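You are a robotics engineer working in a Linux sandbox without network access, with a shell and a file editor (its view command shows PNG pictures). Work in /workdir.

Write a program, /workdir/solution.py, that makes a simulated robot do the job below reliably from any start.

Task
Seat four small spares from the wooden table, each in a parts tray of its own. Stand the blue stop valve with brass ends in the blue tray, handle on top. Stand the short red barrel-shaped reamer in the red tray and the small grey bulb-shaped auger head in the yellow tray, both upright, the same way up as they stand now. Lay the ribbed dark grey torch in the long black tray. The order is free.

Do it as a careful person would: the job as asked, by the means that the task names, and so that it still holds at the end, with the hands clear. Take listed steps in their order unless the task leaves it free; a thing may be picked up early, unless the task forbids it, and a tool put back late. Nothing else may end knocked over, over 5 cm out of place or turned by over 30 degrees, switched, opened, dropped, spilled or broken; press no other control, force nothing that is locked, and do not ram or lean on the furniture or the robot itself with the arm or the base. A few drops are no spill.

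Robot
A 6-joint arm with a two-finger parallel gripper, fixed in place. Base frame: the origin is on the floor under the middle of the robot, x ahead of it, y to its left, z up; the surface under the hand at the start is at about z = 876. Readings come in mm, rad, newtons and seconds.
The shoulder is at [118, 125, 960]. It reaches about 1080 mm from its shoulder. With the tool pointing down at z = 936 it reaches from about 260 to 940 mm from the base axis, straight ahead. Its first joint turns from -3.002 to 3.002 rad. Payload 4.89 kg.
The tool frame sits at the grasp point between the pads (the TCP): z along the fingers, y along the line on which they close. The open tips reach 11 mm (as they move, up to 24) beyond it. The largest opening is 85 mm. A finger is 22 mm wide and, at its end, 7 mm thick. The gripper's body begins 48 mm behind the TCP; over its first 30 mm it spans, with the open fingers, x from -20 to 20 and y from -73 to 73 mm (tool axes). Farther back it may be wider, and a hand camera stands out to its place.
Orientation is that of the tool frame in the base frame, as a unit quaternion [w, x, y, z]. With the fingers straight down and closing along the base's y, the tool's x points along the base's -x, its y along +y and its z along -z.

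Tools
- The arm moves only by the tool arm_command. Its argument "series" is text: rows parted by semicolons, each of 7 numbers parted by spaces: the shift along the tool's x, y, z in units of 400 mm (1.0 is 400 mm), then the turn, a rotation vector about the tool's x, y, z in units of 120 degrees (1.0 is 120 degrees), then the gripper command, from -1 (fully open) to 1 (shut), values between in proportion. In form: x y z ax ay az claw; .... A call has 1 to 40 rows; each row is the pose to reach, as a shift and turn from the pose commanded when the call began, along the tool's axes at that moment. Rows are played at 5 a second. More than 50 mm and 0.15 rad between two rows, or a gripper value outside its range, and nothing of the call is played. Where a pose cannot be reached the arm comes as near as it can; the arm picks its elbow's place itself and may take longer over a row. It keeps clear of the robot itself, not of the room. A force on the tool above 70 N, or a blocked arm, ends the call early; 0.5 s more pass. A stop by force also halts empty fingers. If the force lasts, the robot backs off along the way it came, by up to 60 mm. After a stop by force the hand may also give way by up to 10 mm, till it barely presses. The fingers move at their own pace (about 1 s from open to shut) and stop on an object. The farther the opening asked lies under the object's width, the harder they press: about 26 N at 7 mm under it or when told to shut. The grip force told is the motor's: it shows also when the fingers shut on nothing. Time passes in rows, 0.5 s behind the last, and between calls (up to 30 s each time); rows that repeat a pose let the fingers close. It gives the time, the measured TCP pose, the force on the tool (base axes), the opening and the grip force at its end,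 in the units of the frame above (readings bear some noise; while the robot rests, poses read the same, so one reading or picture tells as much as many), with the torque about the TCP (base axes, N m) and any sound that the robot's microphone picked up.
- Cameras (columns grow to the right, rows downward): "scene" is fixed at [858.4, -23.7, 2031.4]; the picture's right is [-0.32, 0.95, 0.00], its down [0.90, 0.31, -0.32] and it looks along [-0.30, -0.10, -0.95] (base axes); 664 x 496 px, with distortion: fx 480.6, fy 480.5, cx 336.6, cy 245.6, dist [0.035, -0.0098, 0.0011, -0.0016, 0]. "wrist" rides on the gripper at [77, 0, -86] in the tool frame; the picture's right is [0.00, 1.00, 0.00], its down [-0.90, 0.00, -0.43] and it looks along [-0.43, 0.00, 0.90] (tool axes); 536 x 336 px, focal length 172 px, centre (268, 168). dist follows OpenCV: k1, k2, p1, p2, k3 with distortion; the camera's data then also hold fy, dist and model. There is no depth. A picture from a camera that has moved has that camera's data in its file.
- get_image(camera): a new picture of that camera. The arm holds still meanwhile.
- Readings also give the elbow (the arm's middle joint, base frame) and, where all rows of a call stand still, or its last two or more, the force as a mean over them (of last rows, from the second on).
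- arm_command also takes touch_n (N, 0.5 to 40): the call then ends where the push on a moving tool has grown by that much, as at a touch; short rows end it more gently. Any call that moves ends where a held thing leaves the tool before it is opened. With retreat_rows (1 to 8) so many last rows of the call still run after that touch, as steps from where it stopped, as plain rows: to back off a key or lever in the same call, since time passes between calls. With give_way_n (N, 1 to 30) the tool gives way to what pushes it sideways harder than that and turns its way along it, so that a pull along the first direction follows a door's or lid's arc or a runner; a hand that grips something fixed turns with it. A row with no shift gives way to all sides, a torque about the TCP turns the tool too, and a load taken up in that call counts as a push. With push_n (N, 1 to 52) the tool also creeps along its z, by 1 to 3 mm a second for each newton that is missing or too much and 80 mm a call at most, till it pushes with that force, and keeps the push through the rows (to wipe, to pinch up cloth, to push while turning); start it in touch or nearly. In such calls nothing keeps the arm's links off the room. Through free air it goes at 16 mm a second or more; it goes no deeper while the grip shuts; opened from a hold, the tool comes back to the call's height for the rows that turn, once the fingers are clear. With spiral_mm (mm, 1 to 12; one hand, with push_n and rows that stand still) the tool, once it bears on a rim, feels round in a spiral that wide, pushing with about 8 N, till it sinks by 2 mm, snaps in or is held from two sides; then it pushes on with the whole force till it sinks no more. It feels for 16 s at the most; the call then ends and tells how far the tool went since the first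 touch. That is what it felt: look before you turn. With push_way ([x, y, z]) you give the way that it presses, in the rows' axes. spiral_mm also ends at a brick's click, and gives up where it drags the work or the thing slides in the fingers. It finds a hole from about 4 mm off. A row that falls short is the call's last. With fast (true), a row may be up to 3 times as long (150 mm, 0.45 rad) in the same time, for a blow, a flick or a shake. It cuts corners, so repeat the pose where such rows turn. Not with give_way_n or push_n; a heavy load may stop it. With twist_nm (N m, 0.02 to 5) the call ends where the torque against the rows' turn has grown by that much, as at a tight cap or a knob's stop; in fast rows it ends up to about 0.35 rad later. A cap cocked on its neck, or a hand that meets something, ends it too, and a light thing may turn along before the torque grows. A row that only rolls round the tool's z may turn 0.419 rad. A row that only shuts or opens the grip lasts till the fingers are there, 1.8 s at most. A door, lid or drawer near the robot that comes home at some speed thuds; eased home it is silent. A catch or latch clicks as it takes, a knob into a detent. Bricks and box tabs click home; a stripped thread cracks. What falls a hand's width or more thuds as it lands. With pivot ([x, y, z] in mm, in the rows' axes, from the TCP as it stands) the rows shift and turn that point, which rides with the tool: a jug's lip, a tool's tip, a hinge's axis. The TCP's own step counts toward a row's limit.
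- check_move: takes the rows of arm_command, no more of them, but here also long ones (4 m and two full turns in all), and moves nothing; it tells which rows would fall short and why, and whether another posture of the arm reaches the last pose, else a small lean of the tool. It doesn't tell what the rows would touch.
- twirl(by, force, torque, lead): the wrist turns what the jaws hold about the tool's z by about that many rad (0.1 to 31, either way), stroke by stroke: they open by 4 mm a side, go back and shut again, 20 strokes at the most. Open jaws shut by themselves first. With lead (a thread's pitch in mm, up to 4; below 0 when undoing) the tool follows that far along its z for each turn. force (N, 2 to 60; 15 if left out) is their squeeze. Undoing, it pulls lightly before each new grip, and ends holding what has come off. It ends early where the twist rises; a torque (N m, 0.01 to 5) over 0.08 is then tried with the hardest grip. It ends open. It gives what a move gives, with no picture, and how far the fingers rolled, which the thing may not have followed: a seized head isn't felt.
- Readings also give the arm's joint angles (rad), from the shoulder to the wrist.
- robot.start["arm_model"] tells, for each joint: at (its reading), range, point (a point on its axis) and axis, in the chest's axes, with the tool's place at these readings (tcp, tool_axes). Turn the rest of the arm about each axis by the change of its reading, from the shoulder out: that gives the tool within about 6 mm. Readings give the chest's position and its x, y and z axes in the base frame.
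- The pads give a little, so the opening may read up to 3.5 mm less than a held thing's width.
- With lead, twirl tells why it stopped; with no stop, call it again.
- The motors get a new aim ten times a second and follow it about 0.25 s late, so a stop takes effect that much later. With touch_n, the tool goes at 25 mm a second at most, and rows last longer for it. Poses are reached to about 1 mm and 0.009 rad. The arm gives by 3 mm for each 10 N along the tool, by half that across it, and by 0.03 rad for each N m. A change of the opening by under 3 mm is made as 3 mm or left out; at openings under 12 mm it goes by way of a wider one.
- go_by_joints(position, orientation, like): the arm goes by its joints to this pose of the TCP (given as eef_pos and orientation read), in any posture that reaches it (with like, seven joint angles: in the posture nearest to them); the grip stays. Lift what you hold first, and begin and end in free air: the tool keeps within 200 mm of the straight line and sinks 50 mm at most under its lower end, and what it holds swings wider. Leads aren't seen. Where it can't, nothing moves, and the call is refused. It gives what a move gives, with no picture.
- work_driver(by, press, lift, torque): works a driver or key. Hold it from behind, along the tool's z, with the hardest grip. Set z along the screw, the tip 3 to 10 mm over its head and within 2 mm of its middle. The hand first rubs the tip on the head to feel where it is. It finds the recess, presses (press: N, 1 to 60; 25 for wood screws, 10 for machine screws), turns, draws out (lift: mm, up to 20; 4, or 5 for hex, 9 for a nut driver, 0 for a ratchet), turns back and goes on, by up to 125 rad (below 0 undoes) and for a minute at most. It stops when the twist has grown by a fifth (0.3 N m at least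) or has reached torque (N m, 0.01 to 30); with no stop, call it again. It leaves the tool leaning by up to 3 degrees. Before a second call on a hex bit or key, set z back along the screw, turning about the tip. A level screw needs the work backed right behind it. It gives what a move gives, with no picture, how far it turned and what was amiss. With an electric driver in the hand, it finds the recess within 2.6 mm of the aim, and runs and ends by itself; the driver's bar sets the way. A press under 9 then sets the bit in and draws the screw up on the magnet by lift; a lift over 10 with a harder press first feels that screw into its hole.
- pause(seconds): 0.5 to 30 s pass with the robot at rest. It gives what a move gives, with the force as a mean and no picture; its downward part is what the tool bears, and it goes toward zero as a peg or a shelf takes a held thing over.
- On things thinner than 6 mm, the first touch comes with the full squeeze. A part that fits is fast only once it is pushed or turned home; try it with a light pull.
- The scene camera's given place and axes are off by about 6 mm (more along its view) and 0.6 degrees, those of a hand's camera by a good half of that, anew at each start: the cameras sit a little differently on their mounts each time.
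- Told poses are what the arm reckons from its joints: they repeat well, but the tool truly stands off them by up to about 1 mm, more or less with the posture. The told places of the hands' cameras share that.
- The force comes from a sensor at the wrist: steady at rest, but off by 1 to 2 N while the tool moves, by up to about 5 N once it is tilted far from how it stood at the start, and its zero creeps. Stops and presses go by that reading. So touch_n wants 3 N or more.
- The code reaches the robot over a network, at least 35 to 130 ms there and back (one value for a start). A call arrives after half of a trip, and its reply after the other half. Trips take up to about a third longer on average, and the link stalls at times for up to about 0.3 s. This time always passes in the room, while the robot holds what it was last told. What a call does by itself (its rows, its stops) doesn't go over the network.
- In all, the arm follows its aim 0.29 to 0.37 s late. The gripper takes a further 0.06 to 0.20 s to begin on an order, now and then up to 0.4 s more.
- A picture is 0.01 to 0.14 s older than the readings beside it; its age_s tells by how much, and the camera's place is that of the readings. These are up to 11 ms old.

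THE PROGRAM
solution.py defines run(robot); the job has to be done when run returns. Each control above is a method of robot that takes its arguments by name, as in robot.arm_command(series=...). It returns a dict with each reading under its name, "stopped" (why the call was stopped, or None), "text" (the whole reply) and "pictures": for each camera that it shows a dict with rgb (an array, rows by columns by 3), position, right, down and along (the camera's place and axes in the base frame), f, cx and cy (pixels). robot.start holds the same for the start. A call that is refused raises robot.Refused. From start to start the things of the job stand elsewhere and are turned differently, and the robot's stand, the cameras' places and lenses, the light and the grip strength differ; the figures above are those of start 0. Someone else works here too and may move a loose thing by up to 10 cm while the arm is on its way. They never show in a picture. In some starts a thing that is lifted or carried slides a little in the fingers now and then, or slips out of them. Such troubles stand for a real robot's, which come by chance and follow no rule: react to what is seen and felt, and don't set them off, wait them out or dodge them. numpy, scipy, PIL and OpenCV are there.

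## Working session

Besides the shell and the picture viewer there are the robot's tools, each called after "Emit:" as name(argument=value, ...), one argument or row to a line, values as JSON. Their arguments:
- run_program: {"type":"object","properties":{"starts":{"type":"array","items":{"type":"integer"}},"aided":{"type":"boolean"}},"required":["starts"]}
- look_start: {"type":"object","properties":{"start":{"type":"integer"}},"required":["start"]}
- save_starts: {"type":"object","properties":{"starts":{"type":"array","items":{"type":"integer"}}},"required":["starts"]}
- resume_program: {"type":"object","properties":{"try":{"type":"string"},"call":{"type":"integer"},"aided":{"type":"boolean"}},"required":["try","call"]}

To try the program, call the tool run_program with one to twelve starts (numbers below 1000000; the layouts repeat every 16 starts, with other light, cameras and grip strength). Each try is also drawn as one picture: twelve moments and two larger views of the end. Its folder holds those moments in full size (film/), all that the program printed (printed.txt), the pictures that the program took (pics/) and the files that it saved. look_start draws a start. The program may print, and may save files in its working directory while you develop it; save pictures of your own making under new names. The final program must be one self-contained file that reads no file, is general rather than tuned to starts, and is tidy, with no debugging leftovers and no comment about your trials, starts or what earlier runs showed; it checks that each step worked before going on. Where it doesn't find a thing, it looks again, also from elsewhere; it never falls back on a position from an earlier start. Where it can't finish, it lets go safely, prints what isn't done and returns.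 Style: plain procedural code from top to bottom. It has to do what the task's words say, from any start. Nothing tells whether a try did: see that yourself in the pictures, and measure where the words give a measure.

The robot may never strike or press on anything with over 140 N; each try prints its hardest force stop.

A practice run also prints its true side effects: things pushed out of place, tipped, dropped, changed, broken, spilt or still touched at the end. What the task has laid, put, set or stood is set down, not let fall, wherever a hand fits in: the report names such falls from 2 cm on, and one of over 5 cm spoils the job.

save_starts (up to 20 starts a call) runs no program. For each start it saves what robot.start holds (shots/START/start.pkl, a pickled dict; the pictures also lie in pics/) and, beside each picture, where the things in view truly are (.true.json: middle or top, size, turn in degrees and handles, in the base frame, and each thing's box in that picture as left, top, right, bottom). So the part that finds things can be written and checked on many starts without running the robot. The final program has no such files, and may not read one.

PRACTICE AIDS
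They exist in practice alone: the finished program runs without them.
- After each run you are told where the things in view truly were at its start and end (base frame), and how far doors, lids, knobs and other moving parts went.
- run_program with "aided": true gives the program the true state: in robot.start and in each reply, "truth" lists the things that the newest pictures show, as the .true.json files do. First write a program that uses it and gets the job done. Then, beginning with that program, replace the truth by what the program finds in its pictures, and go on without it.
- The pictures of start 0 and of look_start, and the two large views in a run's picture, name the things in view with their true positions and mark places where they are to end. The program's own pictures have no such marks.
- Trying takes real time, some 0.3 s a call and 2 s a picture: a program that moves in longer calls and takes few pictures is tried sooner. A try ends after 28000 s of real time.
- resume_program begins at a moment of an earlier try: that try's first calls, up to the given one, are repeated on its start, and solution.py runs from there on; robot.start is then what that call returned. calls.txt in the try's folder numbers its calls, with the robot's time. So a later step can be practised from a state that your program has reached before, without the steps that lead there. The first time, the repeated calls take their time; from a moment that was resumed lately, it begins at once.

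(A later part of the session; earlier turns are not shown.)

Emit:
run_program(
  starts=[1,4,7,9,12,14,15,18,19,21,22,24],
  aided=true,
)

```text
start 1: the program ran to its end; ended at 407 s after 136 calls; force stops 0; side effects: none; picture: runs/015_start1/film.png
truly, at the start (base frame, mm): blue stop valve middle [893.0, -7.0, 908.0], turned 167.0 degrees; 25 mm weld cap bin top [420.0, -130.0, 880.0], turned -90.0 degrees; hand reamer middle [910.0, 215.0, 901.0], turned -56.0 degrees; 25 mm weld bend bin top [420.0, 110.0, 880.0], turned -90.0 degrees; auger head middle [604.0, -14.0, 910.0], turned -58.0 degrees; 15 mm brass cap bin top [670.0, -370.0, 880.0], turned -90.0 degrees; inspection torch middle [713.0, -588.0, 895.0], turned -130.0 degrees; black accessory tray top [430.0, -450.0, 912.0], turned -90.0 degrees; twenty-five mm weld bend bin middle [420.0, 110.0, 926.0], turned -90.0 degrees; twenty-five mm weld cap bin middle [420.0, -130.0, 926.0], turned -90.0 degrees; leaflet middle [645.0, 155.0, 876.0], its own corners [[569.0, 32.0, 876.0], [729.0, 38.0, 876.0], [721.0, 278.0, 876.0], [561.0, 272.0, 876.0]], 100% lying open; pipe wrench middle [787.0, 149.0, 887.0], turned -82.0 degrees; pipe wrench hook jaw middle [809.0, 39.0, 887.0], slid to 0.0 (shut -18.0, open 20.0); strap wrench middle [795.0, -121.0, 890.0], turned -94.0 degrees
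truly, at the end (base frame, mm): blue stop valve middle [422.0, -123.0, 912.0], turned 172.0 degrees; hand reamer middle [419.0, 105.0, 905.0], turned -54.0 degrees; 25 mm weld bend bin top [420.0, 110.0, 880.0], turned -90.0 degrees; auger head middle [676.0, -358.0, 914.0], turned -85.0 degrees; 15 mm brass cap bin top [670.0, -370.0, 880.0], turned -90.0 degrees; inspection torch middle [430.0, -447.0, 931.0], turned -126.0 degrees; black accessory tray top [430.0, -450.0, 912.0], turned -90.0 degrees; black accessory tray middle [430.0, -450.0, 918.0], turned -90.0 degrees; coiled test lead middle [623.0, -674.0, 878.0]; fifteen mm brass cap bin middle [670.0, -370.0, 926.0], turned -90.0 degrees; battery tester test key middle [627.0, -785.0, 943.0], slid to -0.0 (shut 0.0, open 5.0); drain gun trigger middle [813.0, -635.0, 976.0], slid to -0.0 (shut 0.0, open 5.0); stop valve knob middle [422.0, -123.0, 958.0], turned to 0.0 degrees (shut 0.0, open 90.0); twenty-five mm weld cap bin middle [420.0, -130.0, 926.0], turned -90.0 degrees; battery tester middle [645.0, -840.0, 906.0], turned -98.0 degrees
truly, parts that move: pipe wrench hook jaw slides from -18 (shut) to 20 (open) mm: 0 at the start, 0 to 0 on the way, 0 at the end; stop valve knob turns from 0 (shut) to 90 (open) degrees: -0 at the start, -0 to -0 on the way, 0 at the end; drain gun trigger slides from 0 (shut) to 5 (open) mm: -0 at the start, -0 to -0 on the way, -0 at the end; drain gun drum turns from 0 (shut) to 360 (open) degrees: -0 at the start, -0 to -0 on the way, -0 at the end; battery tester test key slides from 0 (shut) to 5 (open) mm: -0 at the start, -0 to -0 on the way, -0 at the end; steel tool box right latch turns from 0 (shut) to 170 (open) degrees: 170 at the start, 170 to 170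 on the way, 170 at the end; hand tube bender arm turns from 0 (shut) to 170 (open) degrees: 0 at the start, 0 to 0 on the way, 0 at the end; black listening case right latch turns from 0 (shut) to 170 (open) degrees: 170 at the start, 170 to 170 on the way, 170 at the end
reamer: it slipped out of the fingers
All four parts are seated.

start 4: the program ran to its end; ended at 384 s after 126 calls; force stops 0; side effects: none; picture: runs/015_start4/film.png
truly, at the start (base frame, mm): blue stop valve middle [892.0, 65.0, 908.0], turned -155.0 degrees; 25 mm weld cap bin top [420.0, -130.0, 880.0], turned -90.0 degrees; hand reamer middle [879.0, 176.0, 901.0], turned -151.0 degrees; 25 mm weld bend bin top [420.0, 110.0, 880.0], turned -90.0 degrees; auger head middle [580.0, -41.0, 910.0], turned 62.0 degrees; 15 mm brass cap bin top [670.0, -370.0, 880.0], turned -90.0 degrees; inspection torch middle [713.0, -588.0, 895.0], turned -130.0 degrees; black accessory tray top [430.0, -450.0, 912.0], turned -90.0 degrees; black accessory tray middle [430.0, -450.0, 918.0], turned -90.0 degrees; twenty-five mm weld cap bin middle [420.0, -130.0, 926.0], turned -90.0 degrees
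truly, at the end (base frame, mm): blue stop valve middle [419.0, -122.0, 912.0], turned -155.0 degrees; hand reamer middle [409.0, 103.0, 905.0], turned 168.0 degrees; 25 mm weld bend bin top [420.0, 110.0, 880.0], turned -90.0 degrees; auger head middle [667.0, -371.0, 914.0], turned 62.0 degrees; 15 mm brass cap bin top [670.0, -370.0, 880.0], turned -90.0 degrees; inspection torch middle [429.0, -450.0, 931.0], turned -126.0 degrees; black accessory tray top [430.0, -450.0, 912.0], turned -90.0 degrees; black accessory tray middle [430.0, -450.0, 918.0], turned -90.0 degrees; coiled test lead middle [623.0, -674.0, 878.0]; fifteen mm brass cap bin middle [670.0, -370.0, 926.0], turned -90.0 degrees; battery tester test key middle [627.0, -785.0, 943.0], slid to -0.0 (shut 0.0, open 5.0); drain gun trigger middle [813.0, -635.0, 976.0], slid to -0.0 (shut 0.0, open 5.0); stop valve knob middle [419.0, -122.0, 958.0], turned to 0.0 degrees (shut 0.0, open 90.0); twenty-five mm weld cap bin middle [420.0, -130.0, 926.0], turned -90.0 degrees; battery tester middle [645.0, -840.0, 906.0], turned -98.0 degrees
truly, parts that move: pipe wrench hook jaw slides from -18 (shut) to 20 (open) mm: 0 at the start, 0 to 0 on the way, 0 at the end; stop valve knob turns from 0 (shut) to 90 (open) degrees: -0 at the start, -0 to -0 on the way, 0 at the end; black listening case right latch turns from 0 (shut) to 170 (open) degrees: 170 at the start, 170 to 170 on the way, 170 at the end; aluminium pipe wrench hook jaw slides from -24 (shut) to 28 (open) mm: 0 at the start, 0 to 0 on the way, 0 at the end; hand tube bender arm turns from 0 (shut) to 170 (open) degrees: 0 at the start, 0 to 0 on the way, 0 at the end; drain gun drum turns from 0 (shut) to 360 (open) degrees: -0 at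 the start, -0 to -0 on the way, -0 at the end; drain gun trigger slides from 0 (shut) to 5 (open) mm: -0 at the start, -0 to -0 on the way, -0 at the end; steel tool box left latch turns from 0 (shut) to 170 (open) degrees: 170 at the start, 170 to 170 on the way, 170 at the end
valve: it slid in the fingers
All four parts are seated.

start 7: the program ran to its end; ended at 608 s after 211 calls; force stops 0; side effects: none; picture: runs/015_start7/film.png
truly, at the start (base frame, mm): blue stop valve middle [916.0, 50.0, 908.0], turned 97.0 degrees; 25 mm weld cap bin top [420.0, -80.0, 880.0], turned -90.0 degrees; hand reamer middle [911.0, 165.0, 901.0], turned 16.0 degrees; 25 mm weld bend bin top [420.0, 160.0, 880.0], turned -90.0 degrees; auger head middle [669.0, -109.0, 910.0], turned -160.0 degrees; 15 mm brass cap bin top [670.0, -320.0, 880.0], turned -90.0 degrees; inspection torch middle [713.0, -538.0, 895.0], turned -130.0 degrees; black accessory tray top [430.0, -400.0, 912.0], turned -90.0 degrees; twenty-five mm weld bend bin middle [420.0, 160.0, 926.0], turned -90.0 degrees; battery pack middle [492.0, 514.0, 970.0], turned -114.0 degrees
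truly, at the end (base frame, mm): blue stop valve middle [418.0, -79.0, 912.0], turned 103.0 degrees; 25 mm weld cap bin top [420.0, -80.0, 880.0], turned -90.0 degrees; hand reamer middle [434.0, 164.0, 905.0], turned 8.0 degrees; auger head middle [677.0, -309.0, 914.0], turned 134.0 degrees; 15 mm brass cap bin top [670.0, -320.0, 880.0], turned -90.0 degrees; inspection torch middle [431.0, -400.0, 931.0], turned -138.0 degrees; black accessory tray top [430.0, -400.0, 912.0], turned -90.0 degrees; black accessory tray middle [430.0, -400.0, 918.0], turned -90.0 degrees; fifteen mm brass cap bin middle [670.0, -320.0, 926.0], turned -90.0 degrees; stop valve knob middle [418.0, -79.0, 958.0], turned to 0.1 degrees (shut 0.0, open 90.0); twenty-five mm weld cap bin middle [420.0, -80.0, 926.0], turned -90.0 degrees; coiled test lead middle [623.0, -624.0, 878.0]; drain gun trigger middle [813.0, -585.0, 976.0], slid to -0.0 (shut 0.0, open 5.0); battery tester test key middle [627.0, -735.0, 943.0], slid to -0.0 (shut 0.0, open 5.0)
truly, parts that move: pipe wrench hook jaw slides from -18 (shut) to 20 (open) mm: 0 at the start, 0 to 0 on the way, 0 at the end; drain gun trigger slides from 0 (shut) to 5 (open) mm: -0 at the start, -0 to -0 on the way, -0 at the end; battery tester test key slides from 0 (shut) to 5 (open) mm: -0 at the start, -0 to -0 on the way, -0 at the end; drain gun drum turns from 0 (shut) to 360 (open) degrees: -0 at the start, -0 to -0 on the way, -0 at the end; steel tool box right latch turns from 0 (shut) to 170 (open) degrees: 170 at the start, 170 to 170 on the way, 170 at the end; stop valve knob turns from 0 (shut) to 90 (open) degrees: -0 at the start, -0 to 0.1 on the way, 0.1 at the end; hand tube bender arm turns from 0 (shut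) to 170 (open) degrees: 0 at the start, 0 to 0 on the way, 0 at the end; black listening case right latch turns from 0 (shut) to 170 (open) degrees: 170 at the start, 170 to 170 on the way, 170 at the end
auger head: it slipped out of the fingers
auger head: it is no longer where it was seen
auger head: it slid in the fingers
valve: the fingers did not close on it
torch: it slipped out of the fingers
All four parts are seated.

start 9: the program did not end by itself; ended at 33 s after 26 calls; force stops 0; side effects: none; picture: runs/015_start9/film.png
truly, at the start (base frame, mm): blue stop valve middle [876.0, -66.0, 908.0], turned 79.0 degrees; 25 mm weld cap bin top [420.0, -130.0, 880.0], turned -90.0 degrees; hand reamer middle [911.0, 177.0, 901.0], turned 1.0 degrees; 25 mm weld bend bin top [420.0, 110.0, 880.0], turned -90.0 degrees; auger head middle [688.0, -27.0, 910.0], turned -160.0 degrees; 15 mm brass cap bin top [670.0, -370.0, 880.0], turned -90.0 degrees; inspection torch middle [713.0, -588.0, 895.0], turned -130.0 degrees; black accessory tray top [430.0, -450.0, 912.0], turned -90.0 degrees; twenty-five mm weld cap bin middle [420.0, -130.0, 926.0], turned -90.0 degrees; fifteen mm brass cap bin middle [670.0, -370.0, 926.0], turned -90.0 degrees; black accessory tray middle [430.0, -450.0, 918.0], turned -90.0 degrees; strap wrench middle [795.0, -121.0, 890.0], turned -94.0 degrees; twenty-five mm weld bend bin middle [420.0, 110.0, 926.0], turned -90.0 degrees; stop valve knob middle [876.0, -66.0, 954.0], turned to 0.0 degrees (shut 0.0, open 90.0)
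truly, at the end (base frame, mm): blue stop valve middle [876.0, -66.0, 908.0], turned 79.0 degrees; 25 mm weld cap bin top [420.0, -130.0, 880.0], turned -90.0 degrees; hand reamer middle [911.0, 177.0, 901.0], turned 1.0 degrees; 25 mm weld bend bin top [420.0, 110.0, 880.0], turned -90.0 degrees; auger head middle [688.0, -27.0, 910.0], turned -160.0 degrees; 15 mm brass cap bin top [670.0, -370.0, 880.0], turned -90.0 degrees; inspection torch middle [713.0, -588.0, 895.0], turned -130.0 degrees; black accessory tray top [430.0, -450.0, 912.0], turned -90.0 degrees; battery tester test key middle [627.0, -785.0, 943.0], slid to -0.0 (shut 0.0, open 5.0); coiled test lead middle [623.0, -674.0, 878.0]; drain gun trigger middle [813.0, -635.0, 976.0], slid to -0.0 (shut 0.0, open 5.0); black accessory tray middle [430.0, -450.0, 918.0], turned -90.0 degrees; battery pack middle [654.0, -882.0, 955.0], turned -98.0 degrees; battery tester middle [645.0, -840.0, 906.0], turned -98.0 degrees; fifteen mm brass cap bin middle [670.0, -370.0, 926.0], turned -90.0 degrees; drain gun drum middle [904.0, -577.0, 981.0], turned to -0.0 degrees (shut 0.0, open 360.0)
truly, parts that move: stop valve knob turns from 0 (shut) to 90 (open) degrees: 0 at the start, 0 to 0 on the way, 0 at the end; pipe wrench hook jaw slides from -18 (shut) to 20 (open) mm: 0 at the start, 0 to 0 on the way, 0 at the end; black listening case right latch turns from 0 (shut) to 170 (open) degrees: 170 at the start, 170 to 170 on the way, 170 at the end; aluminium pipe wrench hook jaw slides from -24 (shut) to 28 (open) mm: 0 at the start, 0 to 0 on the way, 0 at the end; hand tube bender arm turns from 0 (shut) to 170 (open) degrees: 0 at the start, 0 to 0 on the way, 0 at the end; drain gun drum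 turns from 0 (shut) to 360 (open) degrees: -0 at the start, -0 to -0 on the way, -0 at the end; drain gun trigger slides from 0 (shut) to 5 (open) mm: -0 at the start, -0 to -0 on the way, -0 at the end; battery tester test key slides from 0 (shut) to 5 (open) mm: -0 at the start, -0 to -0 on the way, -0 at the end

start 12: the program ran to its end; ended at 389 s after 123 calls; force stops 0; side effects: none; picture: runs/015_start12/film.png
truly, at the start (base frame, mm): blue stop valve middle [888.0, -67.0, 908.0], turned 53.0 degrees; 25 mm weld cap bin top [420.0, -130.0, 880.0], turned -90.0 degrees; hand reamer middle [873.0, 57.0, 901.0], turned 171.0 degrees; 25 mm weld bend bin top [420.0, 110.0, 880.0], turned -90.0 degrees; auger head middle [635.0, -33.0, 910.0], turned 157.0 degrees; 15 mm brass cap bin top [670.0, -370.0, 880.0], turned -90.0 degrees; inspection torch middle [713.0, -588.0, 895.0], turned -130.0 degrees; black accessory tray top [430.0, -450.0, 912.0], turned -90.0 degrees; twenty-five mm weld bend bin middle [420.0, 110.0, 926.0], turned -90.0 degrees; battery pack middle [492.0, 464.0, 970.0], turned -114.0 degrees; leaflet middle [645.0, 155.0, 876.0], its own corners [[569.0, 32.0, 876.0], [729.0, 38.0, 876.0], [721.0, 278.0, 876.0], [561.0, 272.0, 876.0]], 100% lying open; cordless deburrer middle [515.0, 516.0, 919.0], turned -114.0 degrees; cordless deburrer trigger middle [526.0, 540.0, 956.0], slid to -0.0 (shut 0.0, open 5.0)
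truly, at the end (base frame, mm): blue stop valve middle [425.0, -122.0, 912.0], turned 52.0 degrees; hand reamer middle [416.0, 112.0, 905.0], turned 146.0 degrees; 25 mm weld bend bin top [420.0, 110.0, 880.0], turned -90.0 degrees; auger head middle [673.0, -344.0, 914.0], turned 137.0 degrees; 15 mm brass cap bin top [670.0, -370.0, 880.0], turned -90.0 degrees; inspection torch middle [434.0, -444.0, 931.0], turned -126.0 degrees; black accessory tray top [430.0, -450.0, 912.0], turned -90.0 degrees; black accessory tray middle [430.0, -450.0, 918.0], turned -90.0 degrees; fifteen mm brass cap bin middle [670.0, -370.0, 926.0], turned -90.0 degrees; stop valve knob middle [425.0, -122.0, 958.0], turned to 0.0 degrees (shut 0.0, open 90.0); twenty-five mm weld cap bin middle [420.0, -130.0, 926.0], turned -90.0 degrees; coiled test lead middle [623.0, -674.0, 878.0]; drain gun trigger middle [813.0, -635.0, 976.0], slid to -0.0 (shut 0.0, open 5.0); battery tester test key middle [627.0, -785.0, 943.0], slid to -0.0 (shut 0.0, open 5.0)
truly, parts that move: cordless deburrer trigger slides from 0 (shut) to 5 (open) mm: -0 at the start, -0 to -0 on the way, -0 at the end; pipe wrench hook jaw slides from -18 (shut) to 20 (open) mm: 0 at the start, 0 to 0 on the way, 0 at the end; stop valve knob turns from 0 (shut) to 90 (open) degrees: 0 at the start, 0 to 0.1 on the way, 0 at the end; drain gun trigger slides from 0 (shut) to 5 (open) mm: -0 at the start, -0 to -0 on the way, -0 at the end; drain gun drum turns from 0 (shut) to 360 (open) degrees: -0 at the start, -0 to -0 on the way, -0 at the end; battery tester test key slides from 0 (shut) to 5 (open) mm: -0 at the start, -0 to -0 on the way, -0 at the end; hand tube bender arm turns from 0 (shut) to 170 (open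) degrees: 0 at the start, 0 to 0 on the way, 0 at the end; black listening case right latch turns from 0 (shut) to 170 (open) degrees: 170 at the start, 170 to 170 on the way, 170 at the end
All four parts are seated.

start 14: the program ran to its end; ended at 382 s after 123 calls; force stops 0; side effects: none; picture: runs/015_start14/film.png
truly, at the start (base frame, mm): blue stop valve middle [904.0, -60.0, 908.0], turned -118.0 degrees; 25 mm weld cap bin top [420.0, -130.0, 880.0], turned -90.0 degrees; hand reamer middle [896.0, 75.0, 901.0], turned 148.0 degrees; 25 mm weld bend bin top [420.0, 110.0, 880.0], turned -90.0 degrees; auger head middle [673.0, -44.0, 910.0], turned -169.0 degrees; 15 mm brass cap bin top [670.0, -370.0, 880.0], turned -90.0 degrees; inspection torch middle [713.0, -588.0, 895.0], turned -130.0 degrees; black accessory tray top [430.0, -450.0, 912.0], turned -90.0 degrees; twenty-five mm weld cap bin middle [420.0, -130.0, 926.0], turned -90.0 degrees; black accessory tray middle [430.0, -450.0, 918.0], turned -90.0 degrees; fifteen mm brass cap bin middle [670.0, -370.0, 926.0], turned -90.0 degrees; strap wrench middle [795.0, -121.0, 890.0], turned -94.0 degrees
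truly, at the end (base frame, mm): blue stop valve middle [421.0, -131.0, 912.0], turned -125.0 degrees; 25 mm weld cap bin top [420.0, -130.0, 880.0], turned -90.0 degrees; hand reamer middle [407.0, 107.0, 905.0], turned 124.0 degrees; 25 mm weld bend bin top [420.0, 110.0, 880.0], turned -90.0 degrees; auger head middle [654.0, -381.0, 914.0], turned -154.0 degrees; 15 mm brass cap bin top [670.0, -370.0, 880.0], turned -90.0 degrees; inspection torch middle [429.0, -452.0, 931.0], turned -127.0 degrees; black accessory tray top [430.0, -450.0, 912.0], turned -90.0 degrees; black accessory tray middle [430.0, -450.0, 918.0], turned -90.0 degrees; coiled test lead middle [623.0, -674.0, 878.0]; fifteen mm brass cap bin middle [670.0, -370.0, 926.0], turned -90.0 degrees; battery tester test key middle [627.0, -785.0, 943.0], slid to -0.0 (shut 0.0, open 5.0); drain gun trigger middle [813.0, -635.0, 976.0], slid to -0.0 (shut 0.0, open 5.0); stop valve knob middle [421.0, -131.0, 958.0], turned to 0.1 degrees (shut 0.0, open 90.0); battery tester middle [645.0, -840.0, 906.0], turned -98.0 degrees; twenty-five mm weld cap bin middle [420.0, -130.0, 926.0], turned -90.0 degrees
truly, parts that move: pipe wrench hook jaw slides from -18 (shut) to 20 (open) mm: 0 at the start, 0 to 0 on the way, 0 at the end; stop valve knob turns from 0 (shut) to 90 (open) degrees: 0 at the start, 0 to 0.2 on the way, 0.1 at the end; black listening case right latch turns from 0 (shut) to 170 (open) degrees: 170 at the start, 170 to 170 on the way, 170 at the end; aluminium pipe wrench hook jaw slides from -24 (shut) to 28 (open) mm: 0 at the start, 0 to 0 on the way, 0 at the end; hand tube bender arm turns from 0 (shut) to 170 (open) degrees: 0 at the start, 0 to 0 on the way, 0 at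 the end; drain gun drum turns from 0 (shut) to 360 (open) degrees: -0 at the start, -0 to -0 on the way, -0 at the end; drain gun trigger slides from 0 (shut) to 5 (open) mm: -0 at the start, -0 to -0 on the way, -0 at the end; battery tester test key slides from 0 (shut) to 5 (open) mm: -0 at the start, -0 to -0 on the way, -0 at the end
All four parts are seated.

start 15: the program ran to its end; ended at 391 s after 123 calls; force stops 0; side effects: none; picture: runs/015_start15/film.png
truly, at the start (base frame, mm): blue stop valve middle [872.0, 16.0, 908.0], turned 93.0 degrees; 25 mm weld cap bin top [420.0, -80.0, 880.0], turned -90.0 degrees; hand reamer middle [886.0, 129.0, 901.0], turned 103.0 degrees; 25 mm weld bend bin top [420.0, 160.0, 880.0], turned -90.0 degrees; auger head middle [615.0, -52.0, 910.0], turned 67.0 degrees; 15 mm brass cap bin top [670.0, -320.0, 880.0], turned -90.0 degrees; inspection torch middle [713.0, -538.0, 895.0], turned -130.0 degrees; black accessory tray top [430.0, -400.0, 912.0], turned -90.0 degrees; black accessory tray middle [430.0, -400.0, 918.0], turned -90.0 degrees; twenty-five mm weld cap bin middle [420.0, -80.0, 926.0], turned -90.0 degrees
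truly, at the end (base frame, mm): blue stop valve middle [414.0, -74.0, 912.0], turned 88.0 degrees; 25 mm weld cap bin top [420.0, -80.0, 880.0], turned -90.0 degrees; hand reamer middle [439.0, 151.0, 905.0], turned 111.0 degrees; 25 mm weld bend bin top [420.0, 160.0, 880.0], turned -90.0 degrees; auger head middle [657.0, -332.0, 914.0], turned 77.0 degrees; 15 mm brass cap bin top [670.0, -320.0, 880.0], turned -90.0 degrees; inspection torch middle [432.0, -405.0, 931.0], turned -124.0 degrees; black accessory tray top [430.0, -400.0, 912.0], turned -90.0 degrees; black accessory tray middle [430.0, -400.0, 918.0], turned -90.0 degrees; coiled test lead middle [623.0, -624.0, 878.0]; fifteen mm brass cap bin middle [670.0, -320.0, 926.0], turned -90.0 degrees; battery tester test key middle [627.0, -735.0, 943.0], slid to -0.0 (shut 0.0, open 5.0); stop valve knob middle [414.0, -74.0, 958.0], turned to 0.1 degrees (shut 0.0, open 90.0); drain gun trigger middle [813.0, -585.0, 976.0], slid to -0.0 (shut 0.0, open 5.0)
truly, parts that move: pipe wrench hook jaw slides from -18 (shut) to 20 (open) mm: 0 at the start, 0 to 0 on the way, 0 at the end; stop valve knob turns from 0 (shut) to 90 (open) degrees: 0 at the start, 0 to 0.1 on the way, 0.1 at the end; black listening case right latch turns from 0 (shut) to 170 (open) degrees: 170 at the start, 170 to 170 on the way, 170 at the end; aluminium pipe wrench hook jaw slides from -24 (shut) to 28 (open) mm: 0 at the start, 0 to 0 on the way, 0 at the end; hand tube bender arm turns from 0 (shut) to 170 (open) degrees: 0 at the start, 0 to 0 on the way, 0 at the end; drain gun drum turns from 0 (shut) to 360 (open) degrees: -0 at the start, -0 to -0 on the way, -0 at the end; drain gun trigger slides from 0 (shut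) to 5 (open) mm: -0 at the start, -0 to -0 on the way, -0 at the end; battery tester test key slides from 0 (shut) to 5 (open) mm: -0 at the start, -0 to -0 on the way, -0 at the end
All four parts are seated.

start 18: the program ran to its end; ended at 686 s after 239 calls; force stops 0; side effects: none; picture: runs/015_start18/film.png
truly, at the start (base frame, mm): blue stop valve middle [695.0, -125.0, 908.0], turned -101.0 degrees; 25 mm weld cap bin top [420.0, -80.0, 880.0], turned -90.0 degrees; hand reamer middle [871.0, 128.0, 901.0], turned 158.0 degrees; 25 mm weld bend bin top [420.0, 160.0, 880.0], turned -90.0 degrees; auger head middle [560.0, -152.0, 910.0], turned 13.0 degrees; 15 mm brass cap bin top [670.0, -320.0, 880.0], turned -90.0 degrees; inspection torch middle [713.0, -538.0, 895.0], turned -130.0 degrees; black accessory tray top [430.0, -400.0, 912.0], turned -90.0 degrees; twenty-five mm weld bend bin middle [420.0, 160.0, 926.0], turned -90.0 degrees; leaflet middle [645.0, 205.0, 876.0], its own corners [[569.0, 82.0, 876.0], [729.0, 88.0, 876.0], [721.0, 328.0, 876.0], [561.0, 322.0, 876.0]], 100% lying open; twenty-five mm weld cap bin middle [420.0, -80.0, 926.0], turned -90.0 degrees; battery pack middle [492.0, 514.0, 970.0], turned -114.0 degrees
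truly, at the end (base frame, mm): blue stop valve middle [419.0, -82.0, 912.0], turned -108.0 degrees; 25 mm weld cap bin top [420.0, -80.0, 880.0], turned -90.0 degrees; hand reamer middle [428.0, 200.0, 905.0], turned 171.0 degrees; 25 mm weld bend bin top [420.0, 160.0, 880.0], turned -90.0 degrees; auger head middle [679.0, -308.0, 914.0], turned -46.0 degrees; 15 mm brass cap bin top [670.0, -320.0, 880.0], turned -90.0 degrees; inspection torch middle [434.0, -404.0, 931.0], turned -154.0 degrees; black accessory tray top [430.0, -400.0, 912.0], turned -90.0 degrees; black accessory tray middle [430.0, -400.0, 918.0], turned -90.0 degrees; coiled test lead middle [623.0, -624.0, 878.0]; fifteen mm brass cap bin middle [670.0, -320.0, 926.0], turned -90.0 degrees; battery tester test key middle [627.0, -735.0, 943.0], slid to -0.0 (shut 0.0, open 5.0); stop valve knob middle [419.0, -82.0, 958.0], turned to 0.3 degrees (shut 0.0, open 90.0); drain gun trigger middle [813.0, -585.0, 976.0], slid to -0.0 (shut 0.0, open 5.0)
truly, parts that move: stop valve knob turns from 0 (shut) to 90 (open) degrees: 0 at the start, 0 to 0.3 on the way, 0.3 at the end; pipe wrench hook jaw slides from -18 (shut) to 20 (open) mm: 0 at the start, 0 to 0 on the way, 0 at the end; drain gun trigger slides from 0 (shut) to 5 (open) mm: -0 at the start, -0 to -0 on the way, -0 at the end; drain gun drum turns from 0 (shut) to 360 (open) degrees: -0 at the start, -0 to -0 on the way, -0 at the end; battery tester test key slides from 0 (shut) to 5 (open) mm: -0 at the start, -0 to -0 on the way, -0 at the end; steel tool box right latch turns from 0 (shut) to 170 (open) degrees: 170 at the start, 170 to 170 on the way, 170 at the end; hand tube bender arm turns from 0 (shut) to 170 (open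) degrees: 0 at the start, 0 to 0 on the way, 0 at the end; black listening case right latch turns from 0 (shut) to 170 (open) degrees: 170 at the start, 170 to 170 on the way, 170 at the end
auger head: it slipped out of the fingers
auger head: it is no longer where it was seen
valve: it slipped out of the fingers
torch: it slipped out of the fingers
torch: it slipped out of the fingers
All four parts are seated.

start 19: the program ran to its end; ended at 385 s after 123 calls; force stops 0; side effects: none; picture: runs/015_start19/film.png
truly, at the start (base frame, mm): blue stop valve middle [882.0, 23.0, 908.0], turned 68.0 degrees; 25 mm weld cap bin top [420.0, -130.0, 880.0], turned -90.0 degrees; hand reamer middle [922.0, 146.0, 901.0], turned 1.0 degrees; 25 mm weld bend bin top [420.0, 110.0, 880.0], turned -90.0 degrees; auger head middle [699.0, -153.0, 910.0], turned -174.0 degrees; 15 mm brass cap bin top [670.0, -370.0, 880.0], turned -90.0 degrees; inspection torch middle [713.0, -588.0, 895.0], turned -130.0 degrees; black accessory tray top [430.0, -450.0, 912.0], turned -90.0 degrees; twenty-five mm weld cap bin middle [420.0, -130.0, 926.0], turned -90.0 degrees; fifteen mm brass cap bin middle [670.0, -370.0, 926.0], turned -90.0 degrees; black accessory tray middle [430.0, -450.0, 918.0], turned -90.0 degrees; strap wrench middle [795.0, -121.0, 890.0], turned -94.0 degrees
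truly, at the end (base frame, mm): blue stop valve middle [419.0, -132.0, 912.0], turned 66.0 degrees; 25 mm weld cap bin top [420.0, -130.0, 880.0], turned -90.0 degrees; hand reamer middle [432.0, 97.0, 905.0], turned -9.0 degrees; 25 mm weld bend bin top [420.0, 110.0, 880.0], turned -90.0 degrees; auger head middle [669.0, -368.0, 914.0], turned -176.0 degrees; 15 mm brass cap bin top [670.0, -370.0, 880.0], turned -90.0 degrees; inspection torch middle [427.0, -460.0, 931.0], turned -127.0 degrees; black accessory tray top [430.0, -450.0, 912.0], turned -90.0 degrees; black accessory tray middle [430.0, -450.0, 918.0], turned -90.0 degrees; coiled test lead middle [623.0, -674.0, 878.0]; fifteen mm brass cap bin middle [670.0, -370.0, 926.0], turned -90.0 degrees; battery tester test key middle [627.0, -785.0, 943.0], slid to -0.0 (shut 0.0, open 5.0); stop valve knob middle [419.0, -132.0, 958.0], turned to 0.1 degrees (shut 0.0, open 90.0); drain gun trigger middle [813.0, -635.0, 976.0], slid to -0.0 (shut 0.0, open 5.0); battery tester middle [645.0, -840.0, 906.0], turned -98.0 degrees
truly, parts that move: pipe wrench hook jaw slides from -18 (shut) to 20 (open) mm: 0 at the start, 0 to 0 on the way, 0 at the end; stop valve knob turns from 0 (shut) to 90 (open) degrees: -0 at the start, -0 to 0.2 on the way, 0.1 at the end; black listening case right latch turns from 0 (shut) to 170 (open) degrees: 170 at the start, 170 to 170 on the way, 170 at the end; aluminium pipe wrench hook jaw slides from -24 (shut) to 28 (open) mm: 0 at the start, 0 to 0 on the way, 0 at the end; hand tube bender arm turns from 0 (shut) to 170 (open) degrees: 0 at the start, 0 to 0 on the way, 0 at the end; drain gun drum turns from 0 (shut) to 360 (open) degrees: -0 at the start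, -0 to -0 on the way, -0 at the end; drain gun trigger slides from 0 (shut) to 5 (open) mm: -0 at the start, -0 to -0 on the way, -0 at the end; battery tester test key slides from 0 (shut) to 5 (open) mm: -0 at the start, -0 to -0 on the way, -0 at the end
All four parts are seated.

start 21: the program ran to its end; ended at 383 s after 123 calls; force stops 0; side effects: none; picture: runs/015_start21/film.png
truly, at the start (base frame, mm): blue stop valve middle [908.0, -19.0, 908.0], turned -70.0 degrees; 25 mm weld cap bin top [420.0, -80.0, 880.0], turned -90.0 degrees; hand reamer middle [885.0, 159.0, 901.0], turned 93.0 degrees; 25 mm weld bend bin top [420.0, 160.0, 880.0], turned -90.0 degrees; auger head middle [671.0, 17.0, 910.0], turned 23.0 degrees; 15 mm brass cap bin top [670.0, -320.0, 880.0], turned -90.0 degrees; inspection torch middle [713.0, -538.0, 895.0], turned -130.0 degrees; black accessory tray top [430.0, -400.0, 912.0], turned -90.0 degrees; black accessory tray middle [430.0, -400.0, 918.0], turned -90.0 degrees; fifteen mm brass cap bin middle [670.0, -320.0, 926.0], turned -90.0 degrees; twenty-five mm weld cap bin middle [420.0, -80.0, 926.0], turned -90.0 degrees
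truly, at the end (base frame, mm): blue stop valve middle [413.0, -71.0, 912.0], turned -76.0 degrees; hand reamer middle [426.0, 150.0, 905.0], turned 71.0 degrees; 25 mm weld bend bin top [420.0, 160.0, 880.0], turned -90.0 degrees; auger head middle [665.0, -322.0, 914.0], turned 16.0 degrees; 15 mm brass cap bin top [670.0, -320.0, 880.0], turned -90.0 degrees; inspection torch middle [425.0, -404.0, 931.0], turned -124.0 degrees; black accessory tray top [430.0, -400.0, 912.0], turned -90.0 degrees; black accessory tray middle [430.0, -400.0, 918.0], turned -90.0 degrees; coiled test lead middle [623.0, -624.0, 878.0]; fifteen mm brass cap bin middle [670.0, -320.0, 926.0], turned -90.0 degrees; battery tester test key middle [627.0, -735.0, 943.0], slid to -0.0 (shut 0.0, open 5.0); stop valve knob middle [413.0, -71.0, 958.0], turned to 0.1 degrees (shut 0.0, open 90.0); twenty-five mm weld cap bin middle [420.0, -80.0, 926.0], turned -90.0 degrees; drain gun trigger middle [813.0, -585.0, 976.0], slid to -0.0 (shut 0.0, open 5.0)
truly, parts that move: pipe wrench hook jaw slides from -18 (shut) to 20 (open) mm: 0 at the start, 0 to 0 on the way, 0 at the end; stop valve knob turns from 0 (shut) to 90 (open) degrees: 0 at the start, 0 to 0.1 on the way, 0.1 at the end; black listening case right latch turns from 0 (shut) to 170 (open) degrees: 170 at the start, 170 to 170 on the way, 170 at the end; aluminium pipe wrench hook jaw slides from -24 (shut) to 28 (open) mm: 0 at the start, 0 to 0 on the way, 0 at the end; hand tube bender arm turns from 0 (shut) to 170 (open) degrees: 0 at the start, 0 to 0 on the way, 0 at the end; drain gun drum turns from 0 (shut) to 360 (open) degrees: -0 at the start, -0 to -0 on the way, -0 at the end; drain gun trigger slides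 from 0 (shut) to 5 (open) mm: -0 at the start, -0 to -0 on the way, -0 at the end; battery tester test key slides from 0 (shut) to 5 (open) mm: -0 at the start, -0 to -0 on the way, -0 at the end
All four parts are seated.

start 22: the program did not end by itself; ended at 81 s after 30 calls; force stops 0; side effects: none; picture: runs/015_start22/film.png
truly, at the start (base frame, mm): blue stop valve middle [887.0, -19.0, 908.0], turned -127.0 degrees; 25 mm weld cap bin top [420.0, -130.0, 880.0], turned -90.0 degrees; hand reamer middle [872.0, 89.0, 901.0], turned -139.0 degrees; 25 mm weld bend bin top [420.0, 110.0, 880.0], turned -90.0 degrees; auger head middle [582.0, -135.0, 910.0], turned -128.0 degrees; 15 mm brass cap bin top [670.0, -370.0, 880.0], turned -90.0 degrees; inspection torch middle [713.0, -588.0, 895.0], turned -130.0 degrees; black accessory tray top [430.0, -450.0, 912.0], turned -90.0 degrees; twenty-five mm weld cap bin middle [420.0, -130.0, 926.0], turned -90.0 degrees; black accessory tray middle [430.0, -450.0, 918.0], turned -90.0 degrees; fifteen mm brass cap bin middle [670.0, -370.0, 926.0], turned -90.0 degrees; strap wrench middle [795.0, -121.0, 890.0], turned -94.0 degrees
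truly, at the end (base frame, mm): blue stop valve middle [887.0, -19.0, 908.0], turned -127.0 degrees; 25 mm weld cap bin top [420.0, -130.0, 880.0], turned -90.0 degrees; hand reamer middle [872.0, 89.0, 901.0], turned -139.0 degrees; 25 mm weld bend bin top [420.0, 110.0, 880.0], turned -90.0 degrees; auger head middle [582.0, -135.0, 910.0], turned -128.0 degrees; 15 mm brass cap bin top [670.0, -370.0, 880.0], turned -90.0 degrees; inspection torch middle [713.0, -588.0, 895.0], turned -130.0 degrees; black accessory tray top [430.0, -450.0, 912.0], turned -90.0 degrees; strap wrench middle [795.0, -121.0, 890.0], turned -94.0 degrees; fifteen mm brass cap bin middle [670.0, -370.0, 926.0], turned -90.0 degrees; twenty-five mm weld cap bin middle [420.0, -130.0, 926.0], turned -90.0 degrees; stop valve knob middle [887.0, -19.0, 954.0], turned to 0.0 degrees (shut 0.0, open 90.0); pipe wrench hook jaw middle [809.0, 39.0, 887.0], slid to 0.0 (shut -18.0, open 20.0); hand tube bender middle [910.0, -297.0, 890.0], turned -102.0 degrees; pipe wrench middle [787.0, 149.0, 887.0], turned -82.0 degrees; leaflet middle [645.0, 155.0, 876.0], its own corners [[569.0, 32.0, 876.0], [729.0, 38.0, 876.0], [721.0, 278.0, 876.0], [561.0, 272.0, 876.0]], 100% lying open
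truly, parts that move: pipe wrench hook jaw slides from -18 (shut) to 20 (open) mm: 0 at the start, 0 to 0 on the way, 0 at the end; stop valve knob turns from 0 (shut) to 90 (open) degrees: 0 at the start, 0 to 0 on the way, 0 at the end; black listening case right latch turns from 0 (shut) to 170 (open) degrees: 170 at the start, 170 to 170 on the way, 170 at the end; aluminium pipe wrench hook jaw slides from -24 (shut) to 28 (open) mm: 0 at the start, 0 to 0 on the way, 0 at the end; hand tube bender arm turns from 0 (shut) to 170 (open) degrees: 0 at the start, 0 to 0 on the way, 0 at the end; drain gun drum turns from 0 (shut) to 360 (open) degrees: -0 at the start, -0 to -0 on the way, -0 at the end; drain gun trigger slides from 0 (shut) to 5 (open) mm: -0 at the start, -0 to -0 on the way, -0 at the end; battery tester test key slides from 0 (shut) to 5 (open) mm: -0 at the start, -0 to -0 on the way, -0 at the end

start 24: the program ran to its end; ended at 421 s after 138 calls; force stops 0; side effects: none; picture: runs/015_start24/film.png
truly, at the start (base frame, mm): blue stop valve middle [915.0, -100.0, 908.0], turned -90.0 degrees; 25 mm weld cap bin top [420.0, -130.0, 880.0], turned -90.0 degrees; hand reamer middle [876.0, 77.0, 901.0], turned -125.0 degrees; 25 mm weld bend bin top [420.0, 110.0, 880.0], turned -90.0 degrees; auger head middle [624.0, -45.0, 910.0], turned -52.0 degrees; 15 mm brass cap bin top [670.0, -370.0, 880.0], turned -90.0 degrees; inspection torch middle [713.0, -588.0, 895.0], turned -130.0 degrees; black accessory tray top [430.0, -450.0, 912.0], turned -90.0 degrees; twenty-five mm weld bend bin middle [420.0, 110.0, 926.0], turned -90.0 degrees; battery pack middle [492.0, 464.0, 970.0], turned -114.0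 degrees; leaflet middle [645.0, 155.0, 876.0], its own corners [[569.0, 32.0, 876.0], [729.0, 38.0, 876.0], [721.0, 278.0, 876.0], [561.0, 272.0, 876.0]], 100% lying open; twenty-five mm weld cap bin middle [420.0, -130.0, 926.0], turned -90.0 degrees
truly, at the end (base frame, mm): blue stop valve middle [418.0, -127.0, 912.0], turned -84.0 degrees; 25 mm weld cap bin top [420.0, -130.0, 880.0], turned -90.0 degrees; hand reamer middle [431.0, 114.0, 905.0], turned -129.0 degrees; 25 mm weld bend bin top [420.0, 110.0, 880.0], turned -90.0 degrees; auger head middle [686.0, -361.0, 914.0], turned -128.0 degrees; 15 mm brass cap bin top [670.0, -370.0, 880.0], turned -90.0 degrees; inspection torch middle [430.0, -449.0, 931.0], turned -131.0 degrees; black accessory tray top [430.0, -450.0, 912.0], turned -90.0 degrees; black accessory tray middle [430.0, -450.0, 918.0], turned -90.0 degrees; fifteen mm brass cap bin middle [670.0, -370.0, 926.0], turned -90.0 degrees; stop valve knob middle [418.0, -127.0, 958.0], turned to 0.6 degrees (shut 0.0, open 90.0); twenty-five mm weld cap bin middle [420.0, -130.0, 926.0], turned -90.0 degrees; coiled test lead middle [623.0, -674.0, 878.0]; drain gun trigger middle [813.0, -635.0, 976.0], slid to -0.0 (shut 0.0, open 5.0); battery tester test key middle [627.0, -785.0, 943.0], slid to -0.0 (shut 0.0, open 5.0)
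truly, parts that move: pipe wrench hook jaw slides from -18 (shut) to 20 (open) mm: 0 at the start, 0 to 0 on the way, 0 at the end; drain gun trigger slides from 0 (shut) to 5 (open) mm: -0 at the start, -0 to -0 on the way, -0 at the end; drain gun drum turns from 0 (shut) to 360 (open) degrees: -0 at the start, -0 to -0 on the way, -0 at the end; battery tester test key slides from 0 (shut) to 5 (open) mm: -0 at the start, -0 to -0 on the way, -0 at the end; stop valve knob turns from 0 (shut) to 90 (open) degrees: 0 at the start, 0 to 0.6 on the way, 0.6 at the end; hand tube bender arm turns from 0 (shut) to 170 (open) degrees: 0 at the start, 0 to 0 on the way, 0 at the end; black listening case right latch turns from 0 (shut) to 170 (open) degrees: 170 at the start, 170 to 170 on the way, 170 at the end; aluminium pipe wrench hook jaw slides from -24 (shut) to 28 (open) mm: 0 at the start, 0 to 0 on the way, 0 at the end
valve: the fingers did not close on it
All four parts are seated.
```

```bash
cd /workdir; for r in 015_start9 015_start22; do ls -la runs/$r; cat runs/$r/printed.txt; tail -n 6 runs/$r/log.txt | cut -c1-200; tail -n 3 runs/$r/calls.txt| cut -c1-200; done; free -m; cat /sys/fs/cgroup/memory.max /sys/fs/cgroup/memory.events /sys/fs/cgroup/memory.peak 2>/dev/null; dmesg 2>/dev/null | tail -5; grep ^cpu runs/015*/log.txt
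```

```text
total 1420
drwxr-xr-x  4 agent agent    4096 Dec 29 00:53 .
drwxr-xr-x 45 agent agent    4096 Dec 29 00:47 ..
-rw-r--r--  1 agent agent     527 Jan  1  1970 calls.txt
drwxr-xr-x  2 agent agent    4096 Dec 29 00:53 film
-rw-r--r--  1 agent agent 1351581 Jan  1  1970 film.png
-rw-r--r--  1 agent agent    8663 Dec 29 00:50 log.txt
drwxr-xr-x  2 agent agent    4096 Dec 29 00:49 pics
-rw-r--r--  1 agent agent       0 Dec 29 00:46 printed.txt
-rw-r--r--  1 agent agent   66074 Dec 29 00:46 solution.py
  > refine torch s0 0.49 at [ 787.4 -161.9  895.5] yaw 95 err [ 74.4 426.1] z895 t4
  > refine torch s0 0.49 at [ 788.2 -161.6  895.5] yaw 93 err [ 75.2 426.4] z895 t4
  > refine torch s0 0.44 at [ 788.7 -162.1  895.5] yaw 262 err [ 75.7 425.9] z895 t4
  > refine torch s0 0.44 at [275.6 102.  895.5] yaw 271 err [-437.4  690. ] z895 t4
  > refine torch s0 0.38 at [683.9 188.7 895.5] yaw 91 err [-29.1 776.7] z895 t4
  > refine torch s0 0.35 at [274.   21.7 895.5] yaw 86 err [-439.   609.7] z895 t4
24 32.5 s get_image
25 33.0 s get_image
26 33.2 s get_image
total 1720
drwxr-xr-x  4 agent agent    4096 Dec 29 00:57 .
drwxr-xr-x 45 agent agent    4096 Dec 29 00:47 ..
-rw-r--r--  1 agent agent     611 Jan  1  1970 calls.txt
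drwxr-xr-x  2 agent agent    4096 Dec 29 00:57 film
-rw-r--r--  1 agent agent 1658505 Jan  1  1970 film.png
-rw-r--r--  1 agent agent   10409 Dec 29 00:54 log.txt
drwxr-xr-x  2 agent agent    4096 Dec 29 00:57 pics
-rw-r--r--  1 agent agent       0 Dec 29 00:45 printed.txt
-rw-r--r--  1 agent agent   66074 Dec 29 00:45 solution.py
  > refine torch s0 0.42 at [ 841.6 -749.4  895.5] yaw 326 err [ 128.6 -161.4] z895 t4
  > leads torch [torch s0 0.82 at [ 715.3 -589.3  895.5] yaw 230 err [ 2.3 -1.3] z895 t4 | torch s0 0.50 at [ 749.6 -547.   895.5] yaw 52 err [36.6 41. ] z895 t4 | torch s0 0.47 at [ 784.3 -163.2  895
27 arm move<travel<look<close_views t68.4 [612.3, -191.6, 1038.3] w 85.1 g 0.1 F [1.8, 0.2, 0.6] 
28 IMG wrist hand_view<look<close_views<inspect auger head:[582.0, -135.0, 910.0] y-128 t0
29 arm move<look<close_views<inspect t81.0 [642.8, -161.2, 1037.9] w 85.1 g 0.0 F [0.8, 0.1, 0.5] 
30 IMG wrist hand_view<look<close_views<inspect auger head:[582.0, -135.0, 910.0] y-128 t0
28 79.5 s get_image
29 81.0 s arm_command
30 81.1 s get_image
               total        used        free      shared  buff/cache   available
Mem:            3984         359        3500          13         347        3625
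Swap:              0           0           0
runs/015_start1/log.txt:cpu 164.662325878
runs/015_start12/log.txt:cpu 148.719477587
runs/015_start14/log.txt:cpu 157.897116762
runs/015_start15/log.txt:cpu 148.468000122
runs/015_start18/log.txt:cpu 208.656883329
runs/015_start19/log.txt:cpu 148.252606704
runs/015_start21/log.txt:cpu 149.668048373
runs/015_start24/log.txt:cpu 168.904601322
runs/015_start4/log.txt:cpu 160.375744315
runs/015_start7/log.txt:cpu 198.74093054
```

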